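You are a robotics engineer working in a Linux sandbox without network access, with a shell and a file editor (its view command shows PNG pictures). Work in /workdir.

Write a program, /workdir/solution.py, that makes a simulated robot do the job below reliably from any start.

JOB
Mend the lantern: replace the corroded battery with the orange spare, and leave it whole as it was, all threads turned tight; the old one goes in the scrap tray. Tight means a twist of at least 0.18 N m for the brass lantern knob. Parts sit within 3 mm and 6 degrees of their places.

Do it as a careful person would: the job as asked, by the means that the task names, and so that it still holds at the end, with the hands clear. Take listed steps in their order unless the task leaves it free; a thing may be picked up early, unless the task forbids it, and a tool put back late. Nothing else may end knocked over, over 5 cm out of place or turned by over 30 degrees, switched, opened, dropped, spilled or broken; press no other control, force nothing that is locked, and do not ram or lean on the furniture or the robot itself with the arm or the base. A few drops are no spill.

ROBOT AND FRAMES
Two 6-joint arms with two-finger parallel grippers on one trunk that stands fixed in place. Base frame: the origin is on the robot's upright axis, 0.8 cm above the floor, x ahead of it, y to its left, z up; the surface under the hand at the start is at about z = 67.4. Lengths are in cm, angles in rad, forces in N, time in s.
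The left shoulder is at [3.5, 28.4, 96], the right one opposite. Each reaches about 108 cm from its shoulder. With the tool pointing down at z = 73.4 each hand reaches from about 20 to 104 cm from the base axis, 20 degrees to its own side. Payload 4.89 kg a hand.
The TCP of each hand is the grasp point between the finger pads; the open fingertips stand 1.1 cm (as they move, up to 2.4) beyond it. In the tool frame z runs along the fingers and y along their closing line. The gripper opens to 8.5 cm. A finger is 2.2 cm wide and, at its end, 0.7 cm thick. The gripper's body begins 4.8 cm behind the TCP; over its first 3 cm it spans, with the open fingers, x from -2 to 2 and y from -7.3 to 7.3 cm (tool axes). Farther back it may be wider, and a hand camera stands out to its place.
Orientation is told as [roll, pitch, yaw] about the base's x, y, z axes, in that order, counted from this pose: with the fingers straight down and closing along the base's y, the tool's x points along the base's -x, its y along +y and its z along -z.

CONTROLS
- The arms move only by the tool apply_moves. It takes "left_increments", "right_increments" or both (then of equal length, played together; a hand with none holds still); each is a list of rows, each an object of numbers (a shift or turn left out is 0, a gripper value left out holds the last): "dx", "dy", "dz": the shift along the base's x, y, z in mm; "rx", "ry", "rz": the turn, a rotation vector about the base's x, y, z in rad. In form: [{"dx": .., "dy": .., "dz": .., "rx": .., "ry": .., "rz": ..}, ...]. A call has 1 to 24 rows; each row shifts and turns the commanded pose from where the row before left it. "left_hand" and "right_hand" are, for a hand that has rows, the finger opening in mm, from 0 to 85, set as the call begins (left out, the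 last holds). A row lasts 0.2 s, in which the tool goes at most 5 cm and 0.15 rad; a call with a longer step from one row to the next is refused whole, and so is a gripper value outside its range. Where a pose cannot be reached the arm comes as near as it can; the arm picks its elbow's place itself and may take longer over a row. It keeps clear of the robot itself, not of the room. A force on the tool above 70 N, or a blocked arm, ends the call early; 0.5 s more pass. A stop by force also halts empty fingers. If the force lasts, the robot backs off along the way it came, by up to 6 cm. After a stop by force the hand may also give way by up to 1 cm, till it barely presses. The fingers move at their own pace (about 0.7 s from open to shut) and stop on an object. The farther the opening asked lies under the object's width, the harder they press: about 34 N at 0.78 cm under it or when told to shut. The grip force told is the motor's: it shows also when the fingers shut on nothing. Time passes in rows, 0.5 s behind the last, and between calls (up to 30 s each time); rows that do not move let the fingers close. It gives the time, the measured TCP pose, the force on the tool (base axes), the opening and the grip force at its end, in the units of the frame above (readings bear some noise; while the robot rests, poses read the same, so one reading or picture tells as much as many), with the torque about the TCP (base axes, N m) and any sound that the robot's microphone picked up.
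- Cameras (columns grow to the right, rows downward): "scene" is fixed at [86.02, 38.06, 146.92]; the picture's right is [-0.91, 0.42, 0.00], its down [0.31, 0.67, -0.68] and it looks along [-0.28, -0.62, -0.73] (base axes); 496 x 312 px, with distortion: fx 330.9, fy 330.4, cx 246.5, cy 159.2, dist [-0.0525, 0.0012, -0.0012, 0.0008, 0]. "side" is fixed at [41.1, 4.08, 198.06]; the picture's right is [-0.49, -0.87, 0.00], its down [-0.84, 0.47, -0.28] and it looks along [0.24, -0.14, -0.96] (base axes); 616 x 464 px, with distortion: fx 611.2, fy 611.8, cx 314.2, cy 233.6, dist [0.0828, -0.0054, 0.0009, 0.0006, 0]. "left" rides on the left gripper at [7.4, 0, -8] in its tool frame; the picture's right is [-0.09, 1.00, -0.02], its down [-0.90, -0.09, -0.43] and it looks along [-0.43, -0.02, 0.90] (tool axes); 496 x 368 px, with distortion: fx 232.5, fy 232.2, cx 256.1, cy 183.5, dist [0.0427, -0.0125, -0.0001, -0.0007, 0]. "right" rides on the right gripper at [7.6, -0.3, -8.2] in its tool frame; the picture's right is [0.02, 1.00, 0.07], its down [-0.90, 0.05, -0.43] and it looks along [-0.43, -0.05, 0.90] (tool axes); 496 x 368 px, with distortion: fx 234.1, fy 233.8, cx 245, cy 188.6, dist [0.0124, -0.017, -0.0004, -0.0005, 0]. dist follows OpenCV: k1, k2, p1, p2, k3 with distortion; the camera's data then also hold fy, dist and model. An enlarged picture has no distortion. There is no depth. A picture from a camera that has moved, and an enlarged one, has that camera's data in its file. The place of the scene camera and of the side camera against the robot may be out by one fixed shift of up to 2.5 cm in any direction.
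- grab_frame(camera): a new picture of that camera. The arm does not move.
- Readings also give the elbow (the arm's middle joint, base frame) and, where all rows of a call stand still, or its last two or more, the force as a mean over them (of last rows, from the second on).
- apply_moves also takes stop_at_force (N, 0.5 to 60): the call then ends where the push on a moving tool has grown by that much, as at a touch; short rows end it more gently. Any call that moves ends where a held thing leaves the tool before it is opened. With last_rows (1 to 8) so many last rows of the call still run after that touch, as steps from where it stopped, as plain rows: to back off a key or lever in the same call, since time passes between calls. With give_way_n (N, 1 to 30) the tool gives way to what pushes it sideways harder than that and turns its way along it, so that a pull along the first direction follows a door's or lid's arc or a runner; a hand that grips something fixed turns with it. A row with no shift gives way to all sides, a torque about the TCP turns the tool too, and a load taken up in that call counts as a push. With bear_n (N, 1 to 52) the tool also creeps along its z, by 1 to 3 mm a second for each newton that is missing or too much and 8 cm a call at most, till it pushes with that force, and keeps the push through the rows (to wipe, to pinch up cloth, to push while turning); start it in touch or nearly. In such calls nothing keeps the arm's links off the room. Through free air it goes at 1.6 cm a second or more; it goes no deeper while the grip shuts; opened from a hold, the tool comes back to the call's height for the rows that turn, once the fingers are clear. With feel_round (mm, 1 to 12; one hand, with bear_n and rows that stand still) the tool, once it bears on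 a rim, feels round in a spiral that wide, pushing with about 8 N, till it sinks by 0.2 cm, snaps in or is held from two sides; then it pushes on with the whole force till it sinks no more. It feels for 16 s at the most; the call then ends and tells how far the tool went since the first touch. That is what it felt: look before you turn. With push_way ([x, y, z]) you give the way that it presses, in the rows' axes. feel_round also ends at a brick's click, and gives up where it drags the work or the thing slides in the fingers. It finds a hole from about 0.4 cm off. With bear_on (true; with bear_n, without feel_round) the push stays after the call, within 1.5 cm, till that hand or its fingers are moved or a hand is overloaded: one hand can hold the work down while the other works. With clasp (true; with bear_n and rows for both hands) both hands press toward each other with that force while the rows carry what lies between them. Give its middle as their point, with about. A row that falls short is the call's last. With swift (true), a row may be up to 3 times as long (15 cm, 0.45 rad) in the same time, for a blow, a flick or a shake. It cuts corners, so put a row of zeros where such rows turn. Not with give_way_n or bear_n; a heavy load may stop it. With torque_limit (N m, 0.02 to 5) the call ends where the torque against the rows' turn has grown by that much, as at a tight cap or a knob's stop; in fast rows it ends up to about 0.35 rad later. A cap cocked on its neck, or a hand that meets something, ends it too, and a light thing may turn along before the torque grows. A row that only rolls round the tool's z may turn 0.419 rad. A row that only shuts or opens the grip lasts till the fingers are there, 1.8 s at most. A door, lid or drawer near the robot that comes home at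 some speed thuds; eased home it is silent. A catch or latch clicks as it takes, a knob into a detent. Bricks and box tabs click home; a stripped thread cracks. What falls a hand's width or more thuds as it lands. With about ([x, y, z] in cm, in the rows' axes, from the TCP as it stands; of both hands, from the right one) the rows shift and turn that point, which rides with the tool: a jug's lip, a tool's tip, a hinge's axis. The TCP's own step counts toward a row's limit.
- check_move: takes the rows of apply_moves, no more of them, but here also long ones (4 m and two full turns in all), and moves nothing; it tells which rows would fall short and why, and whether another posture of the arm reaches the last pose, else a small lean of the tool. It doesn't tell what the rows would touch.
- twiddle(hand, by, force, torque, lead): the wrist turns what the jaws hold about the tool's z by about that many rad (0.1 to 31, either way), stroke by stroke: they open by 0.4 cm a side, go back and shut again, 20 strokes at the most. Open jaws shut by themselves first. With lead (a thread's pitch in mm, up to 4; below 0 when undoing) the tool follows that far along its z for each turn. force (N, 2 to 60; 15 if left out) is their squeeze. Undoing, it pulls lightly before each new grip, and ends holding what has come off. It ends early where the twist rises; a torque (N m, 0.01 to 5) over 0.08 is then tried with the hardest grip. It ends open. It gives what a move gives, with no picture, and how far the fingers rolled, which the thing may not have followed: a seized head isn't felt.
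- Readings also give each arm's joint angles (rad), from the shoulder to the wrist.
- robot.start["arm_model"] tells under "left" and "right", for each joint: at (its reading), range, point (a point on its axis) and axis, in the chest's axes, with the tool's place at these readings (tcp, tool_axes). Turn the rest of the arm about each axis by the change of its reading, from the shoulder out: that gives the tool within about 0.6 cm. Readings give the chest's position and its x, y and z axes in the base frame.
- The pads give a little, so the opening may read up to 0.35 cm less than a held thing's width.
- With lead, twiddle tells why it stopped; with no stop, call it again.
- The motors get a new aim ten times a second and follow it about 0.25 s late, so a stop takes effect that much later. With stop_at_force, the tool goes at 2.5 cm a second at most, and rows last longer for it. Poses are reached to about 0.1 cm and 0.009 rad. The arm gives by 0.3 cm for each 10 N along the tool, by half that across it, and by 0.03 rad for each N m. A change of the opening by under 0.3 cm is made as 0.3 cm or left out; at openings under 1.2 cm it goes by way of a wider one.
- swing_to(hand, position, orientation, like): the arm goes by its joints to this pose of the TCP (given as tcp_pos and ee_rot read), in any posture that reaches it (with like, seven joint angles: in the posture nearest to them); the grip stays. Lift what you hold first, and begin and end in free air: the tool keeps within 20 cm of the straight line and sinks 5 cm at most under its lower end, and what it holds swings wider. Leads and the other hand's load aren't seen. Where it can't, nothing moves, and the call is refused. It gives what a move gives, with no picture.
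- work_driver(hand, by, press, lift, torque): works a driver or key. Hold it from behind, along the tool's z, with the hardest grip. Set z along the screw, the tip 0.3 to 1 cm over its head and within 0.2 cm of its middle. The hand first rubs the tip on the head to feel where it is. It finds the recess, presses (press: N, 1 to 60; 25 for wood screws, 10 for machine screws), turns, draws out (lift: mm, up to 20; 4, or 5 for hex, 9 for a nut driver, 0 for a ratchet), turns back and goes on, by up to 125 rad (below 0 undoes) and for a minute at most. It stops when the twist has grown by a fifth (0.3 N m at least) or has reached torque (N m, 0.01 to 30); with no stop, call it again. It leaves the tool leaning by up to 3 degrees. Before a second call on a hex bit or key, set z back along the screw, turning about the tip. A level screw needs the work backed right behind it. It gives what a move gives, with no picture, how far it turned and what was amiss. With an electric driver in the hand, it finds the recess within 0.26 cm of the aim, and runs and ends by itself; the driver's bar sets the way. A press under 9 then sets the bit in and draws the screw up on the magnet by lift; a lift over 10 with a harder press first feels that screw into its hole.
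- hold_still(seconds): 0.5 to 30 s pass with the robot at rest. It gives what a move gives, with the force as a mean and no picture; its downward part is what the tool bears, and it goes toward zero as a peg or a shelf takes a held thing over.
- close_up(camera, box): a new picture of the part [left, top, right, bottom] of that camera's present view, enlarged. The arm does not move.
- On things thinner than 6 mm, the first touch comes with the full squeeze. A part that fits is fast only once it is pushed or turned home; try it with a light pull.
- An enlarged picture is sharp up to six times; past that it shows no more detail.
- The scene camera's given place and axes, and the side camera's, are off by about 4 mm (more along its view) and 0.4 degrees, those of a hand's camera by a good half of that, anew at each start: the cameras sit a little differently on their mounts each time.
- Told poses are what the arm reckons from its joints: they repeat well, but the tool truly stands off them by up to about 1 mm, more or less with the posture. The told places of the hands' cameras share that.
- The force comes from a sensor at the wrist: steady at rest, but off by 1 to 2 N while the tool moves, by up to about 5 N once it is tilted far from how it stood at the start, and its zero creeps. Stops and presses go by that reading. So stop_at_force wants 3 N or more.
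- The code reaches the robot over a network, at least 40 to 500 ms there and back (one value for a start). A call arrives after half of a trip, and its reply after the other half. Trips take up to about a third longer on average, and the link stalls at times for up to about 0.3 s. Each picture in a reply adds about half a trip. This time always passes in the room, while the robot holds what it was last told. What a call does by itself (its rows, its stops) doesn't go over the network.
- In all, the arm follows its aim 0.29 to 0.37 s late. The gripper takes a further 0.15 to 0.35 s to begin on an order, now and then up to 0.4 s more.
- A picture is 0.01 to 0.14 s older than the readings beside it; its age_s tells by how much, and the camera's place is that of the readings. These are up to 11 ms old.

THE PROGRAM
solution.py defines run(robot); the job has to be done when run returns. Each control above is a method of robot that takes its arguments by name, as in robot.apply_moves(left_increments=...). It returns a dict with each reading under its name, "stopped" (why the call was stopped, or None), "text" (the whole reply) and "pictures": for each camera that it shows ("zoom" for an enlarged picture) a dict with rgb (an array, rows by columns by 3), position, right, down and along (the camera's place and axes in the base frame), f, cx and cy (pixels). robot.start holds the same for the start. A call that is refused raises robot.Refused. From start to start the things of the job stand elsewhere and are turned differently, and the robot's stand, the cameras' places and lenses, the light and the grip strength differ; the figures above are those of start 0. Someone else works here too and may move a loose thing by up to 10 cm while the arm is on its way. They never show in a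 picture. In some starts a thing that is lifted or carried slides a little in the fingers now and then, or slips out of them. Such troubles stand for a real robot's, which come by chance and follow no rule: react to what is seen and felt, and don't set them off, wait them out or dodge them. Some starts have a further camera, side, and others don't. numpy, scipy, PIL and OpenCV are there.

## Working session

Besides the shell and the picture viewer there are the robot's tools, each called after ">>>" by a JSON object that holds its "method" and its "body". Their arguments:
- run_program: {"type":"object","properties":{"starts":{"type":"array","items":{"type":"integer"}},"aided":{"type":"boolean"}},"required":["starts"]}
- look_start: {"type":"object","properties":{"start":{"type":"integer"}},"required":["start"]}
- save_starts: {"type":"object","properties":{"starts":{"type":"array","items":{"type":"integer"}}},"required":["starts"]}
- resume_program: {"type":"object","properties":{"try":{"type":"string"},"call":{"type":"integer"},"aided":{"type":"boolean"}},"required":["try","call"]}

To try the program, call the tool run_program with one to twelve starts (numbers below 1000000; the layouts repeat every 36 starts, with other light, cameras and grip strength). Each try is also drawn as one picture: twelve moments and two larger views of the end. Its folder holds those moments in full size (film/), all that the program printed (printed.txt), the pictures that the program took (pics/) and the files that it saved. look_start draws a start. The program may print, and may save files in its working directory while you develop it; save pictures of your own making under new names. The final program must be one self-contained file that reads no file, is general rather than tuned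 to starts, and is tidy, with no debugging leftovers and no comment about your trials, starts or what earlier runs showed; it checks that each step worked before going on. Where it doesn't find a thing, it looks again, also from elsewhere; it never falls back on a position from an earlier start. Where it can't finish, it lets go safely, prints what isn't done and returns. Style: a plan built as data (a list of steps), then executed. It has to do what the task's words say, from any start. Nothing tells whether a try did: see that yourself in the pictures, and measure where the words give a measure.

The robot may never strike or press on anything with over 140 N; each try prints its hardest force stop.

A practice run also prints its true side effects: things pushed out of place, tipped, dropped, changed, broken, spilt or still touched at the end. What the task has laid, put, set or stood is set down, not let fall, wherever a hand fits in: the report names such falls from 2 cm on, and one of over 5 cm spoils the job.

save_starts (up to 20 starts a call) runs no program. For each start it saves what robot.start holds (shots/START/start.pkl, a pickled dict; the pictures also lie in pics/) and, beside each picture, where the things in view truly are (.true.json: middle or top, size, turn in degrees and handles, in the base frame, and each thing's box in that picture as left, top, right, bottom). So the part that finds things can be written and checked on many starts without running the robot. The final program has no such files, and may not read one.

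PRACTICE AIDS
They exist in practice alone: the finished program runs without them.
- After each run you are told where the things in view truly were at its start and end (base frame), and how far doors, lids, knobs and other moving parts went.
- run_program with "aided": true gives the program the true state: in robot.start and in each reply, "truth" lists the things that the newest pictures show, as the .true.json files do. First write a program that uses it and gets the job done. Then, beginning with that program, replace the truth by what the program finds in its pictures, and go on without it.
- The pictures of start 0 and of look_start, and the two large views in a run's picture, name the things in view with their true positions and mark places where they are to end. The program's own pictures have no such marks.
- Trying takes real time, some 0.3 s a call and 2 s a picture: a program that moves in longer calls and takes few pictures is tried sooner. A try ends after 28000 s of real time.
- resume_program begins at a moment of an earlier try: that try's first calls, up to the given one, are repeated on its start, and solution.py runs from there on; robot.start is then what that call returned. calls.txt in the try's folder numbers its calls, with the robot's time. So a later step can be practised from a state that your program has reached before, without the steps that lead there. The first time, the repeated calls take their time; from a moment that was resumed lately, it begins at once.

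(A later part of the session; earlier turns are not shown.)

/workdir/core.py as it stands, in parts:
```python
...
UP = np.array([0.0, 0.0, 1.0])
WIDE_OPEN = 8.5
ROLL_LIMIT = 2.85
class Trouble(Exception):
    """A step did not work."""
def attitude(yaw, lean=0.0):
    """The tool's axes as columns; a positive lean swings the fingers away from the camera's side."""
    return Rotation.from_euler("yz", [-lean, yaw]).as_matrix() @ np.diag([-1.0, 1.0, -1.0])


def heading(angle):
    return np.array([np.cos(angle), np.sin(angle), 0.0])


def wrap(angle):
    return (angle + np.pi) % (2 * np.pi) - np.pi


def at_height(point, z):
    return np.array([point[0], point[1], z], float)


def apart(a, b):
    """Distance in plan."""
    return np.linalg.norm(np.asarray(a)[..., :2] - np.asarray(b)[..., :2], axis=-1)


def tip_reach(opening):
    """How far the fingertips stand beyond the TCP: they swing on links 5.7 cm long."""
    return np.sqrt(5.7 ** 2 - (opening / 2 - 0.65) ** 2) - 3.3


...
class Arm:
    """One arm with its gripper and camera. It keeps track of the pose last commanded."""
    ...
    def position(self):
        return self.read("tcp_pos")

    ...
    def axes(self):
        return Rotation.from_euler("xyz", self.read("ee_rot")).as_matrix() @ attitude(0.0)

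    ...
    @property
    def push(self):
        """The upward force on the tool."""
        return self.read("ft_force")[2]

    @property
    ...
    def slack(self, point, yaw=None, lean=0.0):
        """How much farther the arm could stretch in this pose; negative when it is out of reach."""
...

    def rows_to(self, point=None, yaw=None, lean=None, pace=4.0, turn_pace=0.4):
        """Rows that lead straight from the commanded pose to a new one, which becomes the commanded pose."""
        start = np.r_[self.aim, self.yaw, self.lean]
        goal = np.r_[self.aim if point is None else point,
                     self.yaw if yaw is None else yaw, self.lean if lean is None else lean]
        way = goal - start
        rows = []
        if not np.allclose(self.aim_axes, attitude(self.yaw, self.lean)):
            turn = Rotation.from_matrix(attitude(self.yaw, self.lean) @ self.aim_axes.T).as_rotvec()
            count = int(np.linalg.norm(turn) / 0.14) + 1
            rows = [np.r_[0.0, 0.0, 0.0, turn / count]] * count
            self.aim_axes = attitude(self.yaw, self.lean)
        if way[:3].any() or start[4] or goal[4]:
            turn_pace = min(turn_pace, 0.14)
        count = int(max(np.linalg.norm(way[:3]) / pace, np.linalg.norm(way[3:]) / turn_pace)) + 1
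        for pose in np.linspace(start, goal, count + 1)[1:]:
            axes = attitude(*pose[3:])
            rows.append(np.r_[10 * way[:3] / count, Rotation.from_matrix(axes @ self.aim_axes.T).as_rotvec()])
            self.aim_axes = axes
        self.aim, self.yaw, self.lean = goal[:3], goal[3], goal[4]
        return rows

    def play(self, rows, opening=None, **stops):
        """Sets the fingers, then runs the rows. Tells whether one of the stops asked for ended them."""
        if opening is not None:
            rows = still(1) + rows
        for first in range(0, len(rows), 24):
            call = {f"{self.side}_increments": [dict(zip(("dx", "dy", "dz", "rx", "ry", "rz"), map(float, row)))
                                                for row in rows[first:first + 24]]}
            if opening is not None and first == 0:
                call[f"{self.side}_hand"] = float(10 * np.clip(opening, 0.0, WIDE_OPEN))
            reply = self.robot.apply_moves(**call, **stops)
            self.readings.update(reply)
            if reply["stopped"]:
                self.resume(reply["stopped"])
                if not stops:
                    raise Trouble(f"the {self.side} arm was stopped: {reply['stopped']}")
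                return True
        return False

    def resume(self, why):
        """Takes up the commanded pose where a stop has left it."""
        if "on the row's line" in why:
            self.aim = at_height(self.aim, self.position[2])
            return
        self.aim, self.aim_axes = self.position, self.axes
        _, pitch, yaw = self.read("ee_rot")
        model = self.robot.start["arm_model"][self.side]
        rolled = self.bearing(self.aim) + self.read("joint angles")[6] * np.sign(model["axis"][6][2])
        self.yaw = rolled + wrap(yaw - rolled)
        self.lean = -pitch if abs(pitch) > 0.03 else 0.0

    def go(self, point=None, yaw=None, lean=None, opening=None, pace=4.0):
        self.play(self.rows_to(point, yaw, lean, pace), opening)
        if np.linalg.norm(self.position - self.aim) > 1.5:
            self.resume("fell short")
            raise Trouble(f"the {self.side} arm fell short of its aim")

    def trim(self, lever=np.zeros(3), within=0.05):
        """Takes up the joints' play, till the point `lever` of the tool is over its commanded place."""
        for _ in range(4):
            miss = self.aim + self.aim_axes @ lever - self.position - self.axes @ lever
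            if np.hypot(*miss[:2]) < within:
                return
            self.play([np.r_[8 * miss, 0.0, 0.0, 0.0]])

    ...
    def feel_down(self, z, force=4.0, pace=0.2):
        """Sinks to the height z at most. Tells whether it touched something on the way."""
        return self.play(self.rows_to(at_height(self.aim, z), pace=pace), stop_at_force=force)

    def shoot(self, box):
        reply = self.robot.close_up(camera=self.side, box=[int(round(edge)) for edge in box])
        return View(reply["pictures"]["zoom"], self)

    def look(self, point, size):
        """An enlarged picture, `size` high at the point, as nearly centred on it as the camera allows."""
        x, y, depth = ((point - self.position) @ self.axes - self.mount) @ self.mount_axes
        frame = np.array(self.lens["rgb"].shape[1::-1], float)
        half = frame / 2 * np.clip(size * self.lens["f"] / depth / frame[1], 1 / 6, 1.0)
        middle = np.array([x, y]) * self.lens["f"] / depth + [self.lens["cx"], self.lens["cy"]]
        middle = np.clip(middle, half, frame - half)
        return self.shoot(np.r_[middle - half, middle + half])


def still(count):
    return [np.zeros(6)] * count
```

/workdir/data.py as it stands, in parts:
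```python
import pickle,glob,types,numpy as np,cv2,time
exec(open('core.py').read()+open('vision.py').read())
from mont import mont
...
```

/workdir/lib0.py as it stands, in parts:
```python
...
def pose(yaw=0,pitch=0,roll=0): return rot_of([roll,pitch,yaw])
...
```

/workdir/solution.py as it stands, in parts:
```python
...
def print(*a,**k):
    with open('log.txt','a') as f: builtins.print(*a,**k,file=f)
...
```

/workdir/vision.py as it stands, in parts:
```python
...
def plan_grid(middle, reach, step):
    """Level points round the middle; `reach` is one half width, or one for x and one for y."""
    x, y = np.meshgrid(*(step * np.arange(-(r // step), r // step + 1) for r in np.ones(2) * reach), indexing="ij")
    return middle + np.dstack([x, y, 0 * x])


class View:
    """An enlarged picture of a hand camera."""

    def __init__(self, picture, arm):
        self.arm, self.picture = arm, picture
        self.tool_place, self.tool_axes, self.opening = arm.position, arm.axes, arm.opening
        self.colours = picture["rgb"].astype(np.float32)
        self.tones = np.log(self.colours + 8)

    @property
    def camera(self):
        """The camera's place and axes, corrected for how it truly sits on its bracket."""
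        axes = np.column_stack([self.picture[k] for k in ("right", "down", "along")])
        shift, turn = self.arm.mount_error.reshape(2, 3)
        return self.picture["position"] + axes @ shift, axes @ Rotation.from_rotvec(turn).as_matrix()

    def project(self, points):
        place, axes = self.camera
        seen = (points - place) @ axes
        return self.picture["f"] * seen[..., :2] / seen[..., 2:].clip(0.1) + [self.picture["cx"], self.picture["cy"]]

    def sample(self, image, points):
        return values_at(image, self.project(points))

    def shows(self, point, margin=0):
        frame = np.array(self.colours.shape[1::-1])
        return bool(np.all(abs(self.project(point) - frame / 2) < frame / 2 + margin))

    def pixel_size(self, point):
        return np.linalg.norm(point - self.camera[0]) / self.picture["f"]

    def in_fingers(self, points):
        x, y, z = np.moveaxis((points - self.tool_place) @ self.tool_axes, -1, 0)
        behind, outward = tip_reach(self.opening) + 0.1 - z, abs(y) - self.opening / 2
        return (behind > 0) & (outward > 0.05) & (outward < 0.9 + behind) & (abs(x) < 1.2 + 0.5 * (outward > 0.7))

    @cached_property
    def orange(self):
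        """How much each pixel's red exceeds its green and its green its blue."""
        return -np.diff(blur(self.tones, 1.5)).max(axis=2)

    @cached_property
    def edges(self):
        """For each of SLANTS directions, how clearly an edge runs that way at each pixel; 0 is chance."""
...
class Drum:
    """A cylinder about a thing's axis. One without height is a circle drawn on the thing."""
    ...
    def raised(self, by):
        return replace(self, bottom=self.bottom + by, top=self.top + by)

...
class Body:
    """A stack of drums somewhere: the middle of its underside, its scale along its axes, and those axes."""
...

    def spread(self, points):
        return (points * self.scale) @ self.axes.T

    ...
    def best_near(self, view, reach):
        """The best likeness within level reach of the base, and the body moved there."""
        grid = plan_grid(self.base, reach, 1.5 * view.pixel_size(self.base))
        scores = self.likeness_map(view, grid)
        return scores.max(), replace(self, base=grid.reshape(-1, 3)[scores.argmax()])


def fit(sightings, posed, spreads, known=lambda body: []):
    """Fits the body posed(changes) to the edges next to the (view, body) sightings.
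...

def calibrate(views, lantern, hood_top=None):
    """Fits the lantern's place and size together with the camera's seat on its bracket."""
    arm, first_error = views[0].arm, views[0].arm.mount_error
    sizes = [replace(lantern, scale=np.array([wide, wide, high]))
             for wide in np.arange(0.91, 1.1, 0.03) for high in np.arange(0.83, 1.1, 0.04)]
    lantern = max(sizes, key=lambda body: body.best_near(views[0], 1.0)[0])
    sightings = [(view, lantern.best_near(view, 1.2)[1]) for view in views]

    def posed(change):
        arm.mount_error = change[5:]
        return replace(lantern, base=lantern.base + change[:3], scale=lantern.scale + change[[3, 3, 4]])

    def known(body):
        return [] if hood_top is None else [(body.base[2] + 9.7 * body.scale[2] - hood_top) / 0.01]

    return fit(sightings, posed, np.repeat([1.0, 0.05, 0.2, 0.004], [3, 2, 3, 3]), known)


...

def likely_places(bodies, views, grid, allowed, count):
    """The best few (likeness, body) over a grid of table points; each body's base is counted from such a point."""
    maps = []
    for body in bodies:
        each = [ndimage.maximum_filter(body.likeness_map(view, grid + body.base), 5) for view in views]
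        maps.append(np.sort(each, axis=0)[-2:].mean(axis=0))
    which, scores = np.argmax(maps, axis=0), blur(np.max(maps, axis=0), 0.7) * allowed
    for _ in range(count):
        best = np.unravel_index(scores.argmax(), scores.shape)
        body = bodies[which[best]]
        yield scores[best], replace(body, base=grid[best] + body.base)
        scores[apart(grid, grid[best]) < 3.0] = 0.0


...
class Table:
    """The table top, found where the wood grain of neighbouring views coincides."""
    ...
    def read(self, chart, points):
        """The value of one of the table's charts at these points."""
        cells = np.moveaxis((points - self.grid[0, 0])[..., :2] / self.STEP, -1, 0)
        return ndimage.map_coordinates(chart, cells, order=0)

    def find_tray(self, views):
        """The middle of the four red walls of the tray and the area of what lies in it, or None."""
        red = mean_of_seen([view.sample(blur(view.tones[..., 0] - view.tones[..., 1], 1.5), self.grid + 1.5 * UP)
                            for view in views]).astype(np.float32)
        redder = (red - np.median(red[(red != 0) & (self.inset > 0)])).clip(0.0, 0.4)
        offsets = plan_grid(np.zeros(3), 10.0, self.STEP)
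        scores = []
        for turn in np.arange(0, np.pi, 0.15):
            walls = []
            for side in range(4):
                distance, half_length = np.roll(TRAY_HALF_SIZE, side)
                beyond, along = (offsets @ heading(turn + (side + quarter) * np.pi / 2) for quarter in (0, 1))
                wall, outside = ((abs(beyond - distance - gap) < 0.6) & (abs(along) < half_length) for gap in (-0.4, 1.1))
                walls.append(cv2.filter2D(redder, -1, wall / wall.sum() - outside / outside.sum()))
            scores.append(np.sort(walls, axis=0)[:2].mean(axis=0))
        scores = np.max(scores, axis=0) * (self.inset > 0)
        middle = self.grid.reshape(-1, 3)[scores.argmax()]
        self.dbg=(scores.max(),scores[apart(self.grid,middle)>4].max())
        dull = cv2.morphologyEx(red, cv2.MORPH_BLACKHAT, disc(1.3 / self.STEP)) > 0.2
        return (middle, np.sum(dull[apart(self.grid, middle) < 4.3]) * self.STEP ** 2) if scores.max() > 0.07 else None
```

```bash
cd /workdir
python3 - <<'E'
s=open('core.py').read()
a=s.index('    def play('); b=s.index('    def resume(')
s=s[:a]+'''    def play(self, rows, opening=None, **stops):
        """Sets the fingers, then runs the rows. Tells whether one of the stops asked for ended them."""
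        if opening is not None:
            rows = still(1) + rows
        for first in range(0, len(rows), 24):
            call = {f"{self.side}_increments": [dict(zip(("dx", "dy", "dz", "rx", "ry", "rz"), map(float, row)))
                                                for row in rows[first:first + 24]]}
            if opening is not None and first == 0:
                call[f"{self.side}_hand"] = float(10 * np.clip(opening, 0.0, WIDE_OPEN))
            try:
                self.readings.update(self.robot.apply_moves(**call, **stops))
            except self.robot.Refused as refusal:
                self.resume()
                raise Trouble(f"a move of the {self.side} arm was refused: {refusal}") from refusal
            stopped = self.readings["stopped"]
            if stopped:
                self.resume(stopped)
                if not stops or "left the tool" in stopped:
                    raise Trouble(stopped)
                return True
            due = self.aim - sum(row[:3] for row in rows[first + 24:]) / 10
            if np.linalg.norm(self.position - due) > 0.8 + 0.08 * np.linalg.norm(self.force):
                self.resume()
                raise Trouble(f"the {self.side} arm fell short of its aim")
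        return False

'''+s[b:]
s=s.replace('def resume(self, why):','def resume(self, why=""):')
s=s.replace('''        self.play(self.rows_to(point, yaw, lean, pace), opening)
        if np.linalg.norm(self.position - self.aim) > 1.5:
            self.resume("fell short")
            raise Trouble(f"the {self.side} arm fell short of its aim")
''','''        self.play(self.rows_to(point, yaw, lean, pace), opening)
''')
s=s.replace('''    def push(self):
        """The upward force on the tool."""
        return self.read("ft_force")[2]
''','''    def force(self):
        return self.read("ft_force")
''')
s=s.replace('''    def rows_to(''','''    def within_reach(self, point):
        """The nearest point at the same height that the tool reaches pointing down."""
        while self.slack(point) < 0.4:
            point = point - 0.25 * heading(self.bearing(point))
        return point

    def rows_to(''')
s=s.replace('''    def trim(self, lever=np.zeros(3), within=0.05):''','''    def trim(self, lever=(0.0, 0.0, 0.0)):''').replace("np.hypot(*miss[:2]) < within","np.hypot(*miss[:2]) < 0.05")
a=s.index('    def shoot('); b=s.index('    def look(')
s=s[:a]+s[b:]
s=s.replace('''        return self.shoot(np.r_[middle - half, middle + half])
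''','''        box = [int(round(edge)) for edge in np.r_[middle - half, middle + half]]
        return View(self.robot.close_up(camera=self.side, box=box)["pictures"]["zoom"], self)
''')
open('core.py','w').write(s)
s=open('vision.py').read()
s=s.replace("if scores.max() > 0.07 else None","if scores.max() > 0.13 else None").replace("        self.dbg=(scores.max(),scores[apart(self.grid,middle)>4].max())\n","")
a=s.index('def calibrate('); b=s.index('def likely_places')
s=s[:a]+'''def fit_place(sightings):
    """The sighted body, moved level onto its edges."""
    body = sightings[-1][1]
    return fit(sightings, lambda shift: replace(body, base=body.base + [*shift, 0.0]), np.ones(2))


def calibrate(views, body, known=lambda body: []):
    """Fits a body's place and size together with the camera's seat on its bracket."""
    sizes = [replace(body, scale=np.array([wide, wide, high]))
             for wide in np.arange(0.91, 1.1, 0.03) for high in np.arange(0.83, 1.1, 0.04)]
    body = max(sizes, key=lambda size: size.best_near(views[0], 1.2)[0])

    def posed(change):
        views[0].arm.mount_error = change[5:]
        return replace(body, base=body.base + change[:3], scale=body.scale + change[[3, 3, 4]])

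    sightings = [(view, body.best_near(view, 1.2)[1]) for view in views]
    return fit(sightings, posed, np.repeat([1.0, 0.05, 0.2, 0.004], [3, 2, 3, 3]), known)


'''+s[b:]
s=s.replace('''    def spread(self, points):''','''    @property
    def radius(self):
        return max(drum.radius for drum in self.drums) * self.scale[0]

    @property
    def height(self):
        return max(drum.top + drum.dome for drum in self.drums) * self.scale[2]

    @property
    def axis(self):
        return self.axes[:, 2]

    @property
    def middle(self):
        return self.base + self.axis * self.height / 2

    @property
    def underside(self):
        """The point below its middle on the level that it rests on."""
        return self.middle - (abs(self.axis[2]) * self.height / 2 + np.hypot(*self.axis[:2]) * self.radius) * UP

    def resting(self, point, tilt=0.0, turn=0.0):
        """The body resting on this point, its top tilted toward the direction `turn`."""
        body = replace(self, axes=Rotation.from_euler("yz", [tilt, turn]).as_matrix())
        return replace(body, base=body.base + point - body.underside)

    def spread(self, points):''')
open('vision.py','w').write(s)
E
cat > job.py <<'E'


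# ---------------------------------------------------------------- the lantern's build
# These are proportions: the lantern's true width and height are measured, and scale them.

FOOT = [Drum(4.5, 0.0, 0.85)]
SOCKET = [Drum(0.845, -0.4, 1.67)]
CELL = [Drum(0.63, 0.0, 4.75), Drum(0.25, 4.9, 4.9)]
ORANGE_CELL = [Drum(0.63, 0.0, 3.85, orange=1), Drum(0.63, 3.85, 4.75, orange=-1), CELL[1]]
GLOBE = [Drum(2.5, 0.0, 6.8, clear=True), Drum(2.3, 0.0, 6.8, clear=True)]
HOOD = [Drum(2.6, 0.54, 2.1), Drum(2.38, 2.1, 2.1), Drum(1.15, 2.1, 2.1), Drum(0.31, 2.1, 2.1)]
KNOB = [Drum(1.08, 0.0, 1.34, dome=0.42)]
LANTERN = FOOT + [drum.raised(7.6) for drum in HOOD[:2]] + [drum.raised(9.8) for drum in KNOB]
HOOD_TOP = 9.7
SOCKET_OFFSET = 1.22
HOLDER_PLATE = 1.2


@dataclass(eq=False)
class Part:
    """A piece that comes off the lantern or goes onto it."""
    name: str
    drums: list
    grip: float        # how far below its top the fingertips take it
    seat: float        # the height of its underside when it is set on the lantern
    entry: float       # how far it sinks from where it meets the lantern to its seat
    sure: float        # the likeness from which it counts as seen
    seated: bool = True
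    body: Body = None
    seat_yaw: float = None
    rest_yaw: float = None

    @property
    def is_cell(self):
        return self.drums[-1] == CELL[-1]


# ---------------------------------------------------------------- the work

WORKPLACE = np.array([82.0, 3.0, 68.0])
WORKPLACE_REACH = (32.0, 68.0)
HAND_BALLS = np.array([(7.5, 0, -8.5, 3.0), (0, 0, -12, 4.5), (0, 0, -20, 5.5), (0, 0, -28, 7.5)]
                      + [(0, side * y, z, radius) for side in (-1, 1)
                         for y, z, radius in ((5.3, -6, 2.3), (4.5, -2, 1.7), (3.3, 1.2, 1.2))])
HELPER_LEAN = 0.35
RIGHTING_LEAN = 0.5
TRAY_TILT = 0.85
ARM_GIVE = np.array([0.012, 0.012, 0.05])
SQUEEZE = 0.8
STROKE = 2.78
TWIST_AIM = 0.25
TWIST_ENOUGH = 0.205


class Job:
    """What is known of the workplace, and the handgrips of the repair."""

    def __init__(self, robot):
        readings = dict(robot.start)
        self.arms = [Arm(robot, side, readings) for side in ("left", "right")]
        self.arm = self.worker = self.helper = None
        self.parts = {part.name: part for part in (
            Part("knob", KNOB, grip=1.2, seat=10.25, entry=0.75, sure=0.33),
            Part("hood", HOOD, grip=1.35, seat=7.6, entry=3.4, sure=0.28),
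            Part("globe", GLOBE, grip=2.5, seat=1.4, entry=0.8, sure=0.16),
            Part("old battery", CELL, grip=2.3, seat=2.6, entry=1.67, sure=0.24),
            Part("spare", ORANGE_CELL, grip=2.3, seat=2.6, entry=1.67, sure=0.24, seated=False))}
        self.held = self.hold = None
        self.views = []
        self.table = self.lantern = self.socket = self.tray = self.relay = None
        self.bad_spots = []

    # ------------------------------------------------------------ moving about

    @property
    def travel_height(self):
        """The TCP's height at which the fingers and what they hold pass over the lantern."""
        below = max(2.4, np.linalg.norm(self.hold.base)) if self.held else 2.4
        return self.lantern.base[2] + self.lantern.height + 1.2 + below

    def travel(self, point, yaw, lean=0.0):
        """Rises, crosses over everything with the tool upright and ends above the point."""
        arm = self.arm
        start, goal = (at_height(end, max(end[2], self.travel_height)) for end in (arm.aim, point))
        rows = arm.rows_to(start, pace=1.2 if self.held else 3.0) + still(1) if start[2] > arm.aim[2] else []
        if arm.lean:
            rows += arm.rows_to(arm.within_reach(start), lean=0.0)
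        over = arm.within_reach(goal)
        rows += arm.rows_to(over, arm.yaw + arm.bearing(over) - arm.bearing(arm.aim), pace=3.0) + arm.rows_to(yaw=yaw)
        if lean:
            rows += arm.rows_to(goal, lean=lean, pace=3.0)
        arm.play(rows, None if self.held or arm.opening > 8.0 else WIDE_OPEN)

    def withdraw(self, arm):
        arm.go(np.array([48.0, np.copysign(48.0, arm.base[1]), self.table.z + 32]), 0.0, 0.0)

    def stand_clear(self):
        if self.arm:
            self.travel(self.arm.aim, self.arm.bearing(self.arm.aim))
            self.withdraw(self.arm)

    def use(self, arm):
        if arm is not self.arm:
            self.stand_clear()
            self.arm = arm

    def standing(self, but=None):
        """The bodies on the table that a hand has to keep clear of."""
        return [self.lantern] + [part.body for part in self.parts.values()
                                 if part.body and not part.seated and part not in (but, self.held)]

    def stance(self, arm, tcp_for, leans, liked=None, yaws=None, avoid=None):
        """The roomiest (TCP, yaw, lean) that the arm reaches, with the first lean that has any, or None."""
        avoid = self.standing() if avoid is None else avoid
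        for lean in leans:
            bearing = arm.bearing(tcp_for(0.0, 0.0))
            near = bearing if liked is None else liked
            options = []
            for yaw in near + np.arange(-40, 41) * 0.14 if yaws is None else yaws:
                point = tcp_for(yaw, lean)
                above = at_height(point, self.travel_height + (0.0 if self.held else 2.5))
                if abs(yaw - bearing) > ROLL_LIMIT - 0.05 or min(arm.slack(p, yaw, lean) for p in (point, above)) < 0.4:
                    continue
                balls = point + HAND_BALLS[:, :3] @ attitude(yaw, lean).T
                room = min([2.0] + [np.min(np.hypot((apart(balls, body.middle) - min(body.radius, 3.0)).clip(0),
                                                    (balls[:, 2] - body.base[2] - body.height).clip(0)) - HAND_BALLS[:, 3])
                                    for body in avoid])
                if room > -0.5:
                    options.append((room - 0.3 * abs(yaw - near), yaw))
            if options:
                yaw = max(options)[1]
                return tcp_for(yaw, lean), yaw, lean
        return None

    def free_spot(self, shared=False):
        """A bare spot of the table near the lantern, for the working hand or for both, or None."""
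        spots = self.table.grid[::2, ::2].reshape(-1, 3) * [1, 1, 0] + self.lantern.base * UP
        inset, room = (self.table.read(chart, spots) for chart in (self.table.inset, self.table.room))
        taken = [(self.lantern.base, 10.5), (self.tray, 11.0)] + [(body.middle, 8.5) for body in self.standing()]
        taken += [(spot, 7.5) for spot in self.bad_spots + ([] if shared or self.relay is None else [self.relay])]
        free = (inset > 4.5) & (room > 4.0) & np.all([apart(spots, place) > gap for place, gap in taken], axis=0)
        cost = apart(spots, self.lantern.base) - 1.5 * inset.clip(0, 12)
        for spot in spots[free][np.argsort(cost[free])]:
            above = spot + 20 * UP
            if self.worker.slack(above) > 1.0 and (
                    not shared or self.helper.slack(above, self.helper.bearing(spot), HELPER_LEAN) > 1.0):
                return spot
        return None

    # ------------------------------------------------------------ looking

    def look_at(self, point, size, yaw, height=0.0, shift=0.0):
        """A picture of the point from above it, or from as near as the arm gets."""
        z = max(self.travel_height, self.table.z + height)
        vantage = self.arm.within_reach(at_height(point + shift, z))
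        bearing = self.arm.bearing(vantage)
        self.travel(vantage, np.clip(yaw, bearing - STROKE, bearing + STROKE))
        return self.arm.look(point, size)

    def survey(self):
        """Looks along the table with both hands, from a little farther out each time."""
        x = 62.0 + len(self.views)
        stations = [(self.arms[1], y) for y in (-2, -20, -38, -56)] + [(self.arms[0], y) for y in (62, 44, 26, 8)]
        self.arms[0].go(np.array([x, 62.0, 110.0]), 0.0, 0.25)
        for arm, y in stations:
            arm.go(np.array([x, y, 110.0]), 0.0, 0.25, WIDE_OPEN if arm.opening < 8.0 else None)
            self.views.append(arm.look(np.array([x + 17, y, WORKPLACE[2]]), 50.0))
        self.table = Table(self.views[-8:], WORKPLACE, WORKPLACE_REACH)
        usual = Body(LANTERN, np.zeros(3), np.array([1.0, 1.0, 0.95]))
        likeness, self.lantern = next(likely_places([usual], self.views[-8:], self.table.grid, self.table.inset > 0, 1))
        tray = self.table.find_tray(self.views)
        if likeness < 0.27 or not tray:
            raise Trouble(f"the {'lantern' if tray else 'scrap tray'} is not in sight")
        self.tray = tray[0]
        self.helper, self.worker = sorted(self.arms, key=lambda arm: arm.slack(self.lantern.base + 19 * UP))
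        self.withdraw(self.helper)
        self.arm = self.worker

    def find_foot(self, yaw):
        """Looks at the lantern with the hand at this yaw, following it if it has been moved. Gives the view."""
        for turn in (0.0, 1.5, -1.5):
            foot = replace(self.lantern, drums=FOOT)
            view = self.look_at(foot.base + (4.0 if self.held else 5.5) * UP, 15.0, yaw)
            likeness, foot = foot.best_near(view, 1.5)
            if likeness > 0.28:
                self.lantern.base = fit_place([(view, foot)]).base
                return view
            view = self.look_at(foot.base, 36.0, self.arm.bearing(foot.base) + turn, height=28.0)
            likeness, foot = foot.best_near(view, 15.0)
            if likeness > 0.25:
                self.lantern.base = foot.base
        raise Trouble("the lantern is not in sight")

    def measure_lantern(self):
        """Measures the lantern, and the hand camera with it, from five sides and by a touch on the hood."""
        arm = self.arm
        bearing = arm.bearing(self.lantern.base)
        views = [self.find_foot(bearing)]
        for turn, shift, height in ((0.0, -5.0, 21.0), (1.6, 6.0, 18.0), (-1.9, 0.0, 17.0), (-STROKE, 0.0, 0.0)):
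            yaw = bearing + turn
            views.append(self.look_at(self.lantern.base + 6.5 * UP, 14.0, yaw, height, shift * heading(yaw)))
        lantern = calibrate(views, self.lantern)
        if min(lantern.best_near(view, 0.1)[0] for view in views) < 0.35:
            arm.mount_error = np.zeros(6)
            raise Trouble("the views of the lantern disagree")
        astride = 3.4
        touch = lantern.base + (HOOD_TOP * lantern.scale[2] + tip_reach(astride)) * UP
        arm.go(touch + 1.2 * UP, opening=astride, pace=1.0)
        if not arm.feel_down(touch[2] - 1.2):
            raise Trouble("the hood was not felt")
        top = arm.position[2] - tip_reach(astride)
        self.lantern = calibrate(views, lantern, lambda body: [100 * (body.base[2] + HOOD_TOP * body.scale[2] - top)])

    def find_socket(self, view, filled):
        """Finds the cell socket's offset from the lantern's axis."""
        socket = replace(self.seat(self.parts["hood"]), drums=SOCKET + CELL * filled)
        socket.base[2] = self.lantern.base[2] + self.parts["spare"].seat * socket.scale[2]
        ring = np.array([[socket.base + SOCKET_OFFSET * socket.scale[0] * heading(a) for a in np.arange(0, 6.28, 0.04)]])
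        likeness, socket = replace(socket, base=ring[0, socket.likeness(view, ring).argmax()]).best_near(view, 0.25)
        if likeness < 0.2:
            raise Trouble("the battery socket is not in sight")
        self.socket = at_height(fit_place([(view, socket)]).base - self.lantern.base, 0.0)

    def seat(self, part):
        """The part's body when it is set on the lantern."""
        base = self.lantern.base + part.seat * self.lantern.scale[2] * UP
        return Body(part.drums, base + self.socket if part.is_cell else base, self.lantern.scale)

    def seat_yaws(self, part):
        """The yaws at which the hand may work at the part's seat: a cell's fingers must pass beside the rod."""
        if not part.is_cell:
            return None
        return np.arctan2(-self.socket[1], -self.socket[0]) + np.pi * np.arange(-2, 3)

    def sight_seat(self, part):
        """Looks at the part's seat from the side that the hand will work from. Gives the view."""
        bearing = self.arm.bearing(self.lantern.base)
        if not part.is_cell:
            return self.find_foot(bearing if part.seat_yaw is None else part.seat_yaw)
        for _ in range(3):
            view = self.find_foot(bearing if self.socket is None else self.socket_yaw)
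            self.find_socket(view, part.seated)
            part.seat_yaw = self.socket_yaw
            if abs(part.seat_yaw - self.arm.yaw) < 0.4:
                break
        return view

    @property
    def socket_yaw(self):
        """The yaw that has the camera on the socket's side of the rod or, failing that, opposite."""
        bearing = self.arm.bearing(self.lantern.base)
        roll = wrap(np.arctan2(-self.socket[1], -self.socket[0]) - bearing)
        return bearing + (roll if abs(roll) < STROKE - 0.1 else wrap(roll + np.pi))

    def seen_seated(self, part):
        view = self.sight_seat(part)
        part.body = self.seat(part)
        return part.body.best_near(view, 0.25)[0] > part.sure

    def confirm(self, part, guesses, yaw=None):
        """Looks closely from two sides; the guess that both views bear out best becomes the part's body."""
        middle = guesses[0].middle
        bearing = self.arm.bearing(middle)
        if yaw is None or self.arm.slack(at_height(middle, self.travel_height)) < 0.4:
            yaw = bearing + 0.7
        views = [self.look_at(middle, 7.0 + guesses[0].height * 0.8, side)
                 for side in (yaw - np.copysign(1.4, yaw - bearing), yaw)]
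        results = []
        for guess in guesses:
            (first, one), (second, other) = (guess.best_near(view, 1.5) for view in views)
            results.append(((first + second) / 2 - 0.15 * max(apart(one.base, other.base) - 0.2, 0.0), one, other))
        likeness, *bodies = max(results, key=lambda result: result[0])
        if likeness > part.sure:
            part.body = fit_place(list(zip(views, bodies)))
        return likeness > part.sure

    def variants(self, body):
        """The body on the table and on something low, and a little turned if it is lying."""
        tilt, turn = np.arccos(body.axis[2].clip(-1, 1)), np.arctan2(body.axis[1], body.axis[0])
        turns = turn + np.linspace(-0.15, 0.15, 7) if abs(body.axis[2]) < 0.5 else [0.0]
        return [body.resting(at_height(body.middle, self.lantern.base[2] + rise * body.scale[2]), tilt, turn)
                for rise in (0.0, HOLDER_PLATE) for turn in turns]

    def arm_for(self, point):
        """The working hand if it reaches the point when it leans, else the hand that is nearer."""
        above = at_height(point, self.travel_height + 3.0)
        if self.worker.slack(above, self.worker.bearing(point), 0.45) > 1.0:
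            return self.worker
        return max(self.arms, key=lambda arm: arm.slack(above))

    def search(self, part):
        """Combs the table round the part's last place for it, standing, lying or upside down."""
        last = part.body.middle
        tilts = [(0.0, 0.0)] + [(np.pi, 0.0)] * (part.drums != GLOBE)
        tilts += [(np.pi / 2, turn) for turn in np.arange(0, np.pi * (1 if part.drums == GLOBE else 2), 0.17)]
        postures = [part.body.resting(np.zeros(3), *tilt) for tilt in tilts]
        spots = plan_grid(at_height(last, self.lantern.base[2]), 33.0, 16.0).reshape(-1, 3)
        for spot in sorted(spots, key=lambda spot: apart(spot, last)):
            grid = plan_grid(spot, 9.0, 0.15)
            allowed = self.table.read(self.table.inset, grid) > 0
            if part.drums != ORANGE_CELL:
                allowed &= (self.table.read(self.table.room, grid) > 0.5) | (apart(grid, self.lantern.base) < 8.0)
            for body in self.standing(but=part)[1:]:
                allowed &= apart(grid, body.middle) > body.radius + 0.5
            if allowed.mean() < 0.1 or self.arm_for(spot).slack(spot + 20 * UP) < -14.0:
                continue
            self.use(self.arm_for(spot))
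            view = self.look_at(spot + UP, 26.0, self.arm.bearing(spot), height=22.0)
            for likeness, guess in likely_places(postures, [view], grid, allowed, 2):
                if likeness > 0.75 * part.sure and self.confirm(part, self.variants(guess)):
                    return
        raise Trouble(f"the {part.name} is not to be found")

    def find_spare(self):
        spare = self.parts["spare"]
        upright = Body(ORANGE_CELL, HOLDER_PLATE * self.lantern.scale[2] * UP, self.lantern.scale)
        grid = plan_grid(self.lantern.base, (22.0, 45.0), 0.15)
        nearness = (self.table.read(self.table.inset, grid) > 0) * (1 - apart(grid, self.lantern.base) / 100)
        for _, guess in likely_places([upright], self.views[-8:], grid, nearness * (apart(grid, self.lantern.base) > 6), 4):
            if self.arm_for(guess.base).slack(guess.base + 15 * UP) > -14.0:
                self.use(self.arm_for(guess.base))
                if self.confirm(spare, self.variants(guess)):
                    break
        else:
            spare.body = upright.resting(self.lantern.base)
            self.search(spare)
        self.relay = self.free_spot(shared=True)

    # ------------------------------------------------------------ taking and leaving

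    def grip_stance(self, part):
        """The stance in which the hand in use can take the part where it is, or None."""
        body, yaws = part.body, None
        pads = body.middle + max(body.height / 2 - part.grip * body.scale[2] + 0.8, 0.4) * (
            body.axis if body.axis[2] > -0.5 else UP)

        def tcp_for(yaw, lean):
            fingers = attitude(yaw, lean)[:, 2]
            tips = pads + 0.8 * fingers
            tips[2] = max(tips[2], body.underside[2] + 0.2 + 1.1 * abs(np.sin(lean)))
            return tips - tip_reach(2 * body.radius) * fingers

        leans = (0.0, 0.15, 0.3, 0.45) if self.arm is self.worker else (HELPER_LEAN, 0.5)
        if part.seated:
            return self.stance(self.arm, tcp_for, leans, part.seat_yaw, self.seat_yaws(part), self.standing()[1:])
        if body.axis[2] < 0.5:
            leans = [RIGHTING_LEAN]
        if abs(body.axis[2]) < 0.5:
            bearing = self.arm.bearing(pads)
            yaws = [bearing + np.clip(wrap(np.arctan2(-body.axis[1], -body.axis[0]) - bearing), -2.72, 2.72)]
        return self.stance(self.arm, tcp_for, leans, part.rest_yaw, yaws, self.standing(but=part))

    def locate(self, part):
        """Makes sure of the part's place just before it is taken."""
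        if part.seated:
            if self.seen_seated(part):
                return
            part.seated = False
        else:
            stance = self.grip_stance(part)
            if self.confirm(part, [part.body], stance[1] if stance else None):
                return
        self.search(part)

    def grasp(self, part, point, yaw, lean):
        arm, width = self.arm, 2 * part.body.radius
        self.travel(point, yaw, lean)
        arm.go(point + (part.grip + 0.8) * UP, opening=width + (1.0 if part.seated and part.is_cell else 1.8), pace=2.0)
        if arm.feel_down(point[2], force=5.0, pace=0.5) and arm.position[2] > point[2] + part.grip / 2:
            raise Trouble(f"the fingers met something on their way to the {part.name}")
        arm.trim()
        arm.grip(width - SQUEEZE)
        if abs(arm.opening - width) > 0.35:
            raise Trouble(f"the fingers missed the {part.name}")
        self.note_held(part, part.body)

    def note_held(self, part, body):
        """Notes the body's place in the tool's frame; the fingers have centred it between them."""
        arm = self.arm
        if part.seated:
            part.seat_yaw = arm.yaw
        self.held, part.seated = part, False
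        self.hold = replace(body, base=(body.base - arm.position) @ arm.axes * [1, 0, 1], axes=arm.aim_axes.T @ body.axes)

    def carried(self, point, axes):
        """The held body with the tool in this pose."""
        return replace(self.hold, base=point + axes @ self.hold.base, axes=axes @ self.hold.axes)

    @property
    def upright_lean(self):
        """The tool's lean at which the held part is upright."""
        return round(float(np.arctan2(-self.hold.axis[0], -self.hold.axis[2])), 6)

    def still_holding(self):
        return abs(self.arm.opening - 2 * self.hold.radius) < 0.4

    def take(self, part, taker=None):
        """Gets the part into the hand, after standing it up or having it passed over if need be."""
        taker = taker or self.worker
        for _ in range(5):
            if self.held is part:
                return
            self.use(taker if taker is self.helper or part.seated else self.arm_for(part.body.middle))
            self.locate(part)
            stance = self.grip_stance(part)
            if not stance:
                if self.arm is self.arm_for(part.body.middle):
                    break
                continue
            upright = part.body.axis[2] > 0.5
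            self.grasp(part, *stance)
            if self.arm is not taker or not upright:
                self.set_down(shared=self.arm is not self.worker)
        if self.held is not part:
            raise Trouble(f"the {part.name} cannot be got at")

    def let_go(self, gap=1.4):
        """Opens the fingers a little and lifts them clear."""
        arm, self.held = self.arm, None
        arm.play(arm.rows_to(at_height(arm.aim, max(arm.aim[2], self.travel_height)), pace=2.0), arm.opening + gap)

    def lower(self, point, yaw, lean):
        """Carries the held part over and lowers it till it touches. Tells how far above the point it stopped."""
        arm = self.arm
        self.travel(point, yaw, lean)
        arm.go(point + 3.0 * UP, pace=2.0)
        touched = arm.feel_down(point[2] + 1.0, force=6.0, pace=0.5) or arm.feel_down(point[2] - 1.5, 3.0, 0.15)
        if not self.still_holding():
            raise Trouble(f"the {self.held.name} has slipped out")
        return arm.position[2] - point[2] if touched else -np.inf

    def set_down(self, shared=False):
        """Stands the held part on a free spot; one that was upside down is laid on its side."""
        part, spot = self.held, self.free_spot(shared)
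        lying = abs(self.upright_lean) > np.pi / 2
        lean = RIGHTING_LEAN - np.pi / 2 if lying else self.upright_lean
        stance = spot is not None and self.stance(
            self.arm, lambda yaw, lean: spot - self.carried(np.zeros(3), attitude(yaw, lean)).underside, [lean])
        if not stance:
            raise Trouble(f"there is no room for the {part.name}")
        if abs(self.lower(*stance)) > 1.3:
            self.bad_spots.append(spot)
            raise Trouble(f"the {part.name} did not meet the table")
        body = self.carried(self.arm.position, self.arm.axes)
        part.body = body.resting(at_height(body.middle, spot[2]), lying * np.pi / 2, np.arctan2(*body.axis[1::-1]))
        part.rest_yaw = self.arm.yaw if not lean and not shared else None
        self.let_go()

    def recover(self):
        """After trouble, frees the hand: sets down what it holds, or notes where that was lost."""
        if not self.arm:
            return
        self.arm.play(still(3))
        if self.held and self.still_holding():
            self.set_down(shared=self.arm is not self.worker)
            return
        if self.held:
            part, place = self.held, self.carried(self.arm.position, self.arm.axes).base
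            part.body = self.hold.resting(at_height(place, self.lantern.base[2]))
            part.seated = bool(apart(place, self.lantern.base) < 2.0)
        self.let_go()

    # ------------------------------------------------------------ the steps of the repair

    def knob_grip(self):
        """The TCP at which the fingers hold the screwed-down knob and just clear the hood."""
        return self.lantern.base + (HOOD_TOP * self.lantern.scale[2] + 0.5 + tip_reach(2.2)) * UP

    def unscrew(self, knob):
        """Undoes the knob stroke by stroke till a light pull lifts it; a push keeps the lantern from turning."""
        self.use(self.worker)
        arm = self.arm
        bearing = arm.bearing(self.lantern.base)
        self.find_foot(bearing - STROKE)
        grip = self.knob_grip()
        arm.go(grip + 2.0 * UP, opening=3.3, pace=2.0)
        if arm.feel_down(grip[2], force=5.0, pace=0.5):
            raise Trouble("the fingers met something on their way to the knob")
        arm.trim()
        arm.play(still(3))
        idle = arm.force[2]
        for stroke in range(14):
            press = 1.0 if stroke == 0 else 0.3
            arm.play(arm.rows_to(grip - press * UP) + still(1) + arm.rows_to(yaw=bearing + STROKE), opening=0.0)
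            if abs(arm.opening - 2 * self.seat(knob).radius) > 0.35:
                raise Trouble("the fingers missed the knob")
            level = at_height(grip, arm.position[2])
            for pull in (0.25, 0.55):
                arm.play(arm.rows_to(level + pull * UP) + still(2))
                if arm.force[2] - idle < -2.0:
                    break
            else:
                body = self.seat(knob)
                self.note_held(knob, replace(body, base=body.base + (arm.position[2] - level[2]) * UP))
                return
            arm.go(level)
            grip = grip + 0.08 * UP
            arm.play(arm.rows_to(yaw=bearing - STROKE) + arm.rows_to(grip), opening=3.2)
        raise Trouble("the knob does not come off")

    def put_aside(self, part):
        self.take(part)
        self.set_down()

    def sight_tray(self):
        """Looks at the tray from beside it, clear of the fingers. Tells whether a cell lies in it."""
        bearing = self.arm.bearing(self.tray)
        for turn, size in ((1.57, 24.0), (-1.57, 44.0), (0.0, 50.0)):
            view = self.look_at(self.tray, size, bearing + turn, height=26.0, shift=-10 * heading(bearing))
            found = self.table.find_tray([view])
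            if found:
                self.tray = found[0]
                return found[1] > 2.5
        raise Trouble("the scrap tray is not in sight")

    def tray_stance(self):
        """The stance that rests the held cell aslant in the tray, so that it comes to lie in the middle."""
        def tcp_for(yaw, lean):
            cell = self.carried(np.zeros(3), attitude(yaw, lean))
            return at_height(self.tray, self.lantern.base[2] + 0.35) - cell.underside

        bearing = self.arm.bearing(self.tray)
        outward = bearing + np.copysign(STROKE - 0.05, self.arm.yaw - bearing)
        return self.stance(self.arm, tcp_for, [self.upright_lean - TRAY_TILT], outward)

    def scrap(self, cell):
        if cell.seated or not self.sight_tray():
            self.take(cell)
            if self.tray_stance():
                self.sight_tray()
            if not self.tray_stance():
                self.set_down(shared=True)
                self.take(cell, self.helper)
                self.sight_tray()
            stance = self.tray_stance()
            if not stance or abs(self.lower(*stance)) > 1.0:
                raise Trouble("the tray's floor was not reached")
            cell.body = self.hold.resting(self.tray)
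            self.let_go(gap=1.8)
            if not self.sight_tray():
                raise Trouble(f"the {cell.name} is not in the tray")
        cell.body = None

    def refit(self, part):
        """Sets the part on its seat, trying a little to each side where it doesn't sink home."""
        self.take(part)
        self.sight_seat(part)
        arm, seat = self.arm, self.seat(part).base
        stance = self.stance(arm, lambda yaw, lean: seat - attitude(yaw, lean) @ self.hold.base, [self.upright_lean],
                             part.seat_yaw, self.seat_yaws(part), self.standing()[1:])
        if not stance or not self.still_holding():
            raise Trouble(f"the {part.name} is not held so that it can be fitted")
        home, entry = stance[0], part.entry * self.lantern.scale[2]
        self.travel(*stance)
        for x, y in ((0, 0), (1, 0), (-1, 0), (0, 1), (0, -1), (2, 0), (-2, 0)):
            arm.go(home + attitude(arm.yaw) @ [0.15 * x, 0.15 * y, -entry - 0.9], pace=2.0)
            arm.trim(self.hold.base)
            if self.sink(home[2], slack=min(0.6 * entry, 0.5)):
                break
        else:
            raise Trouble(f"the {part.name} does not go home")
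        part.seated = True
        self.let_go(gap=1.0)
        if not self.seen_seated(part):
            raise Trouble(f"the {part.name} is not seen on its seat")

    def sink(self, z, slack):
        """Pushes lightly down, past a brief snag too. Tells whether the TCP came to rest near the height z."""
        arm = self.arm
        for _ in range(3):
            before = arm.position[2]
            arm.feel_down(z - 1.0, force=6.0, pace=0.25)
            if arm.position[2] < z + slack or arm.position[2] > before - 0.1:
                break
        return arm.position[2] < z + slack

    def screw_down(self, knob):
        """Runs the knob down its thread stroke by stroke, and tightens it where it begins to bind."""
        if not knob.seated:
            self.refit(knob)
        arm, lowest = self.arm, self.knob_grip()
        bearing = arm.bearing(lowest)
        grip = lowest + 0.5 * UP
        self.travel(grip, bearing + STROKE)
        arm.go(grip, opening=3.2, pace=1.0)
        arm.trim()
        for _ in range(16):
            arm.go(grip - 0.5 * UP, opening=0.0)
            binds = arm.play(arm.rows_to(yaw=bearing - STROKE, turn_pace=0.25), torque_limit=0.08)
            arm.go(at_height(arm.aim, arm.position[2]))
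            grip = at_height(lowest, max(arm.position[2], lowest[2]))
            arm.play(arm.rows_to(grip) + arm.rows_to(yaw=bearing + STROKE), opening=3.2)
            if binds and self.tighten(grip):
                self.let_go()
                return
        raise Trouble("the knob does not get tight")

    def tighten(self, grip):
        """Presses the lantern onto the table and turns the knob in small steps. Tells whether it got tight."""
        arm = self.arm
        arm.trim()
        idle_twists = []
        for _ in range(3):
            arm.play(still(2))
            idle_twists.append(arm.twist)
        idle, first_yaw, press, twists = arm.force, arm.yaw, 38.0, []
        arm.play(arm.rows_to(grip - 1.2 * UP, pace=0.3) + still(2), opening=0.0)
        while len(twists) < 20 and arm.position[2] > self.knob_grip()[2] - 0.35:
            ease = np.clip((arm.force - idle - press * UP) * ARM_GIVE, -0.9, 0.3)
            arm.play(arm.rows_to(arm.aim + ease, pace=0.3) + arm.rows_to(yaw=arm.yaw - 0.13) + still(3))
            twists.append(arm.twist - np.mean(idle_twists))
            stalled = len(twists) > 3 and twists[-1] + twists[-2] < twists[-3] + twists[-4] + 0.03
            if np.mean(twists[-2:]) > (TWIST_ENOUGH if stalled else TWIST_AIM) or stalled and twists[-1] < 0.1:
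                break
            if stalled:
                press = 55.0
        arm.go(at_height(arm.aim, arm.position[2]), pace=0.3)
        tight = len(twists) > 0 and np.mean(twists[-2:]) > TWIST_ENOUGH
        if not tight:
            arm.play(arm.rows_to(grip) + arm.rows_to(yaw=first_yaw), opening=3.2)
        return tight

    def inspect(self):
        """Looks from low down whether the lantern is whole, with the knob down on the hood."""
        bearing = self.arm.bearing(self.lantern.base)
        view = self.look_at(self.lantern.middle, 15.0, bearing, shift=-4 * heading(bearing))
        likeness, lantern = self.lantern.best_near(view, 1.0)
        knob = replace(lantern, drums=LANTERN[-1:])
        if likeness < 0.35 or knob.best_near(view, 0.15)[0] < 0.3:
            raise Trouble("the lantern does not look whole")


# ---------------------------------------------------------------- the plan

PLAN = [
    ("find the table, the lantern and the tray", Job.survey, None),
    ("measure the lantern", Job.measure_lantern, None),
    ("find the spare", Job.find_spare, None),
    ("unscrew the knob", Job.unscrew, "knob"),
    ("put the knob aside", Job.put_aside, "knob"),
    ("put the hood aside", Job.put_aside, "hood"),
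    ("put the globe aside", Job.put_aside, "globe"),
    ("lay the old battery in the scrap tray", Job.scrap, "old battery"),
    ("put the spare in", Job.refit, "spare"),
    ("put the globe back", Job.refit, "globe"),
    ("put the hood back", Job.refit, "hood"),
    ("set the knob on the rod", Job.refit, "knob"),
    ("screw the knob tight", Job.screw_down, "knob"),
    ("check that the lantern is whole", Job.inspect, None),
    ("take the hands away", Job.stand_clear, None),
]
TRIES = 4


def attempt(action, on_trouble):
    """Tries an action a few times. Tells whether it worked in the end."""
    for _ in range(TRIES):
        try:
            action()
            return True
        except Trouble as trouble:
            print(f"Trouble: {trouble}")
            if not on_trouble():
                break
    return False


def run(robot):
    job = Job(robot)

    def free_hand():
        return attempt(job.recover, lambda: True)

    for number, (_, step, name) in enumerate(PLAN):
        arguments = [job.parts[name]] if name else []
        if not attempt(lambda: step(job, *arguments), free_hand):
            attempt(job.stand_clear, lambda: True)
            print("Not done: " + "; ".join(what for what, _, _ in PLAN[number:]) + ".")
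            return
    print("The lantern is mended.")
E
cat > dev.py <<'E'


# ---- development hooks
import builtins, pickle, traceback, functools
_T={}; _C=[0,0]; _D=[0]
def _log(*a):
    with open('log.txt','a') as f: builtins.print(' '*_D[0]+' '.join(str(x) for x in a),file=f)
def _s(x):
    if isinstance(x,Part): return x.name
    if isinstance(x,Body): return 'B%s%s'%(x.base.round(2),'' if x.axis[2]>.999 else x.axis.round(2))
    if isinstance(x,Arm): return x.side
    if isinstance(x,View): return 'v%d'%x.n
    if isinstance(x,(tuple,list)): return '('+','.join(_s(y) for y in x[:4])+')'
    if isinstance(x,np.ndarray): return str(x.round(2))
    if isinstance(x,(float,np.floating)): return '%.2f'%x
    return str(x)
class _Spy:
    def __init__(s,r): s.r=r; s.start=r.start; s.Refused=r.Refused
    def __getattr__(s,n):
        def f(**k):
            rep=getattr(s.r,n)(**k); _C[1]+=1
            for t in rep.get('truth',[]): _T[t['name']]=t
            if n=='apply_moves':
                h='left' if 'left_increments' in k else 'right'
                extra=[l[:110] for l in rep['text'].split('\n') if not l.startswith(('left','right','chest','clock'))]
                _log('.',_C[1],rep['clock'],h[0],rep[h+'_tcp_pos'],rep[h+'_ee_rot'][1:],'F',rep[h+'_ft_force'],'T',rep[h+'_wrist_torque'][2],'w',rep[h+'_gripper_width'],*extra)
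            return rep
        return f
_vi=View.__init__
def _vinit(self,pic,arm):
    _vi(self,pic,arm); self.n=_C[0]; _C[0]+=1
    pickle.dump(dict(pic=pic,side=arm.side,position=arm.position,axes=arm.axes,opening=arm.opening,truth=dict(_T),err=arm.mount_error),open('v%03d_%s.pkl'%(self.n,_TAG[-1]),'wb'))
View.__init__=_vinit
_TAG=['x']
def _wrap(cls,n,quiet=False):
    f=getattr(cls,n)
    @functools.wraps(f)
    def g(self,*a,**k):
        if not quiet: _log('>',n,*map(_s,a)); _TAG.append(n+''.join('-'+x.name[:3] for x in a if isinstance(x,Part)))
        _D[0]+=1
        try: r=f(self,*a,**k)
        except Trouble as e: _log('!!',n,e); raise
        finally:
            _D[0]-=1
            if not quiet: _TAG.pop()
        if r is not None and not (quiet and _TAG[-1]=='measure_lantern' and a[1]>1): _log('<',n,*(map(_s,a) if quiet else ()),'=',_s(r))
        if n=='measure_lantern': _log('LANTERN',_s(self.lantern),self.lantern.scale.round(3),self.arm.mount_error.round(3),'table',_s(self.table.z))
        if n=='note_held': _log('HOLD',_s(self.hold),self.upright_lean)
        return r
    setattr(cls,n,g)
for _n in 'survey measure_lantern find_spare unscrew put_aside scrap refit screw_down tighten inspect search confirm seen_seated find_foot grasp set_down lower recover sight_tray sink take note_held'.split(): _wrap(Job,_n)
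for _n in 'free_spot grip_stance tray_stance'.split(): _wrap(Job,_n,True)
_wrap(Body,'best_near',True); _wrap(Table,'find_tray',True)
_lp=likely_places
def likely_places(*a):
    for r in _lp(*a): _log('likely',_s(r)); yield r
PLAN=[(w,getattr(Job,f.__name__),n) for w,f,n in PLAN]
_run=run
def run(robot):
    try: _run(_Spy(robot))
    except Exception: builtins.print(traceback.format_exc()[-700:])
E
cat > build.sh <<'E'
#!/bin/sh
cd /workdir; cat core.py vision.py job.py "$@" > solution.py; python3 -c "import solution" && wc -l solution.py
E
chmod +x build.sh; ./build.sh dev.py
```

```text
1284 solution.py
```

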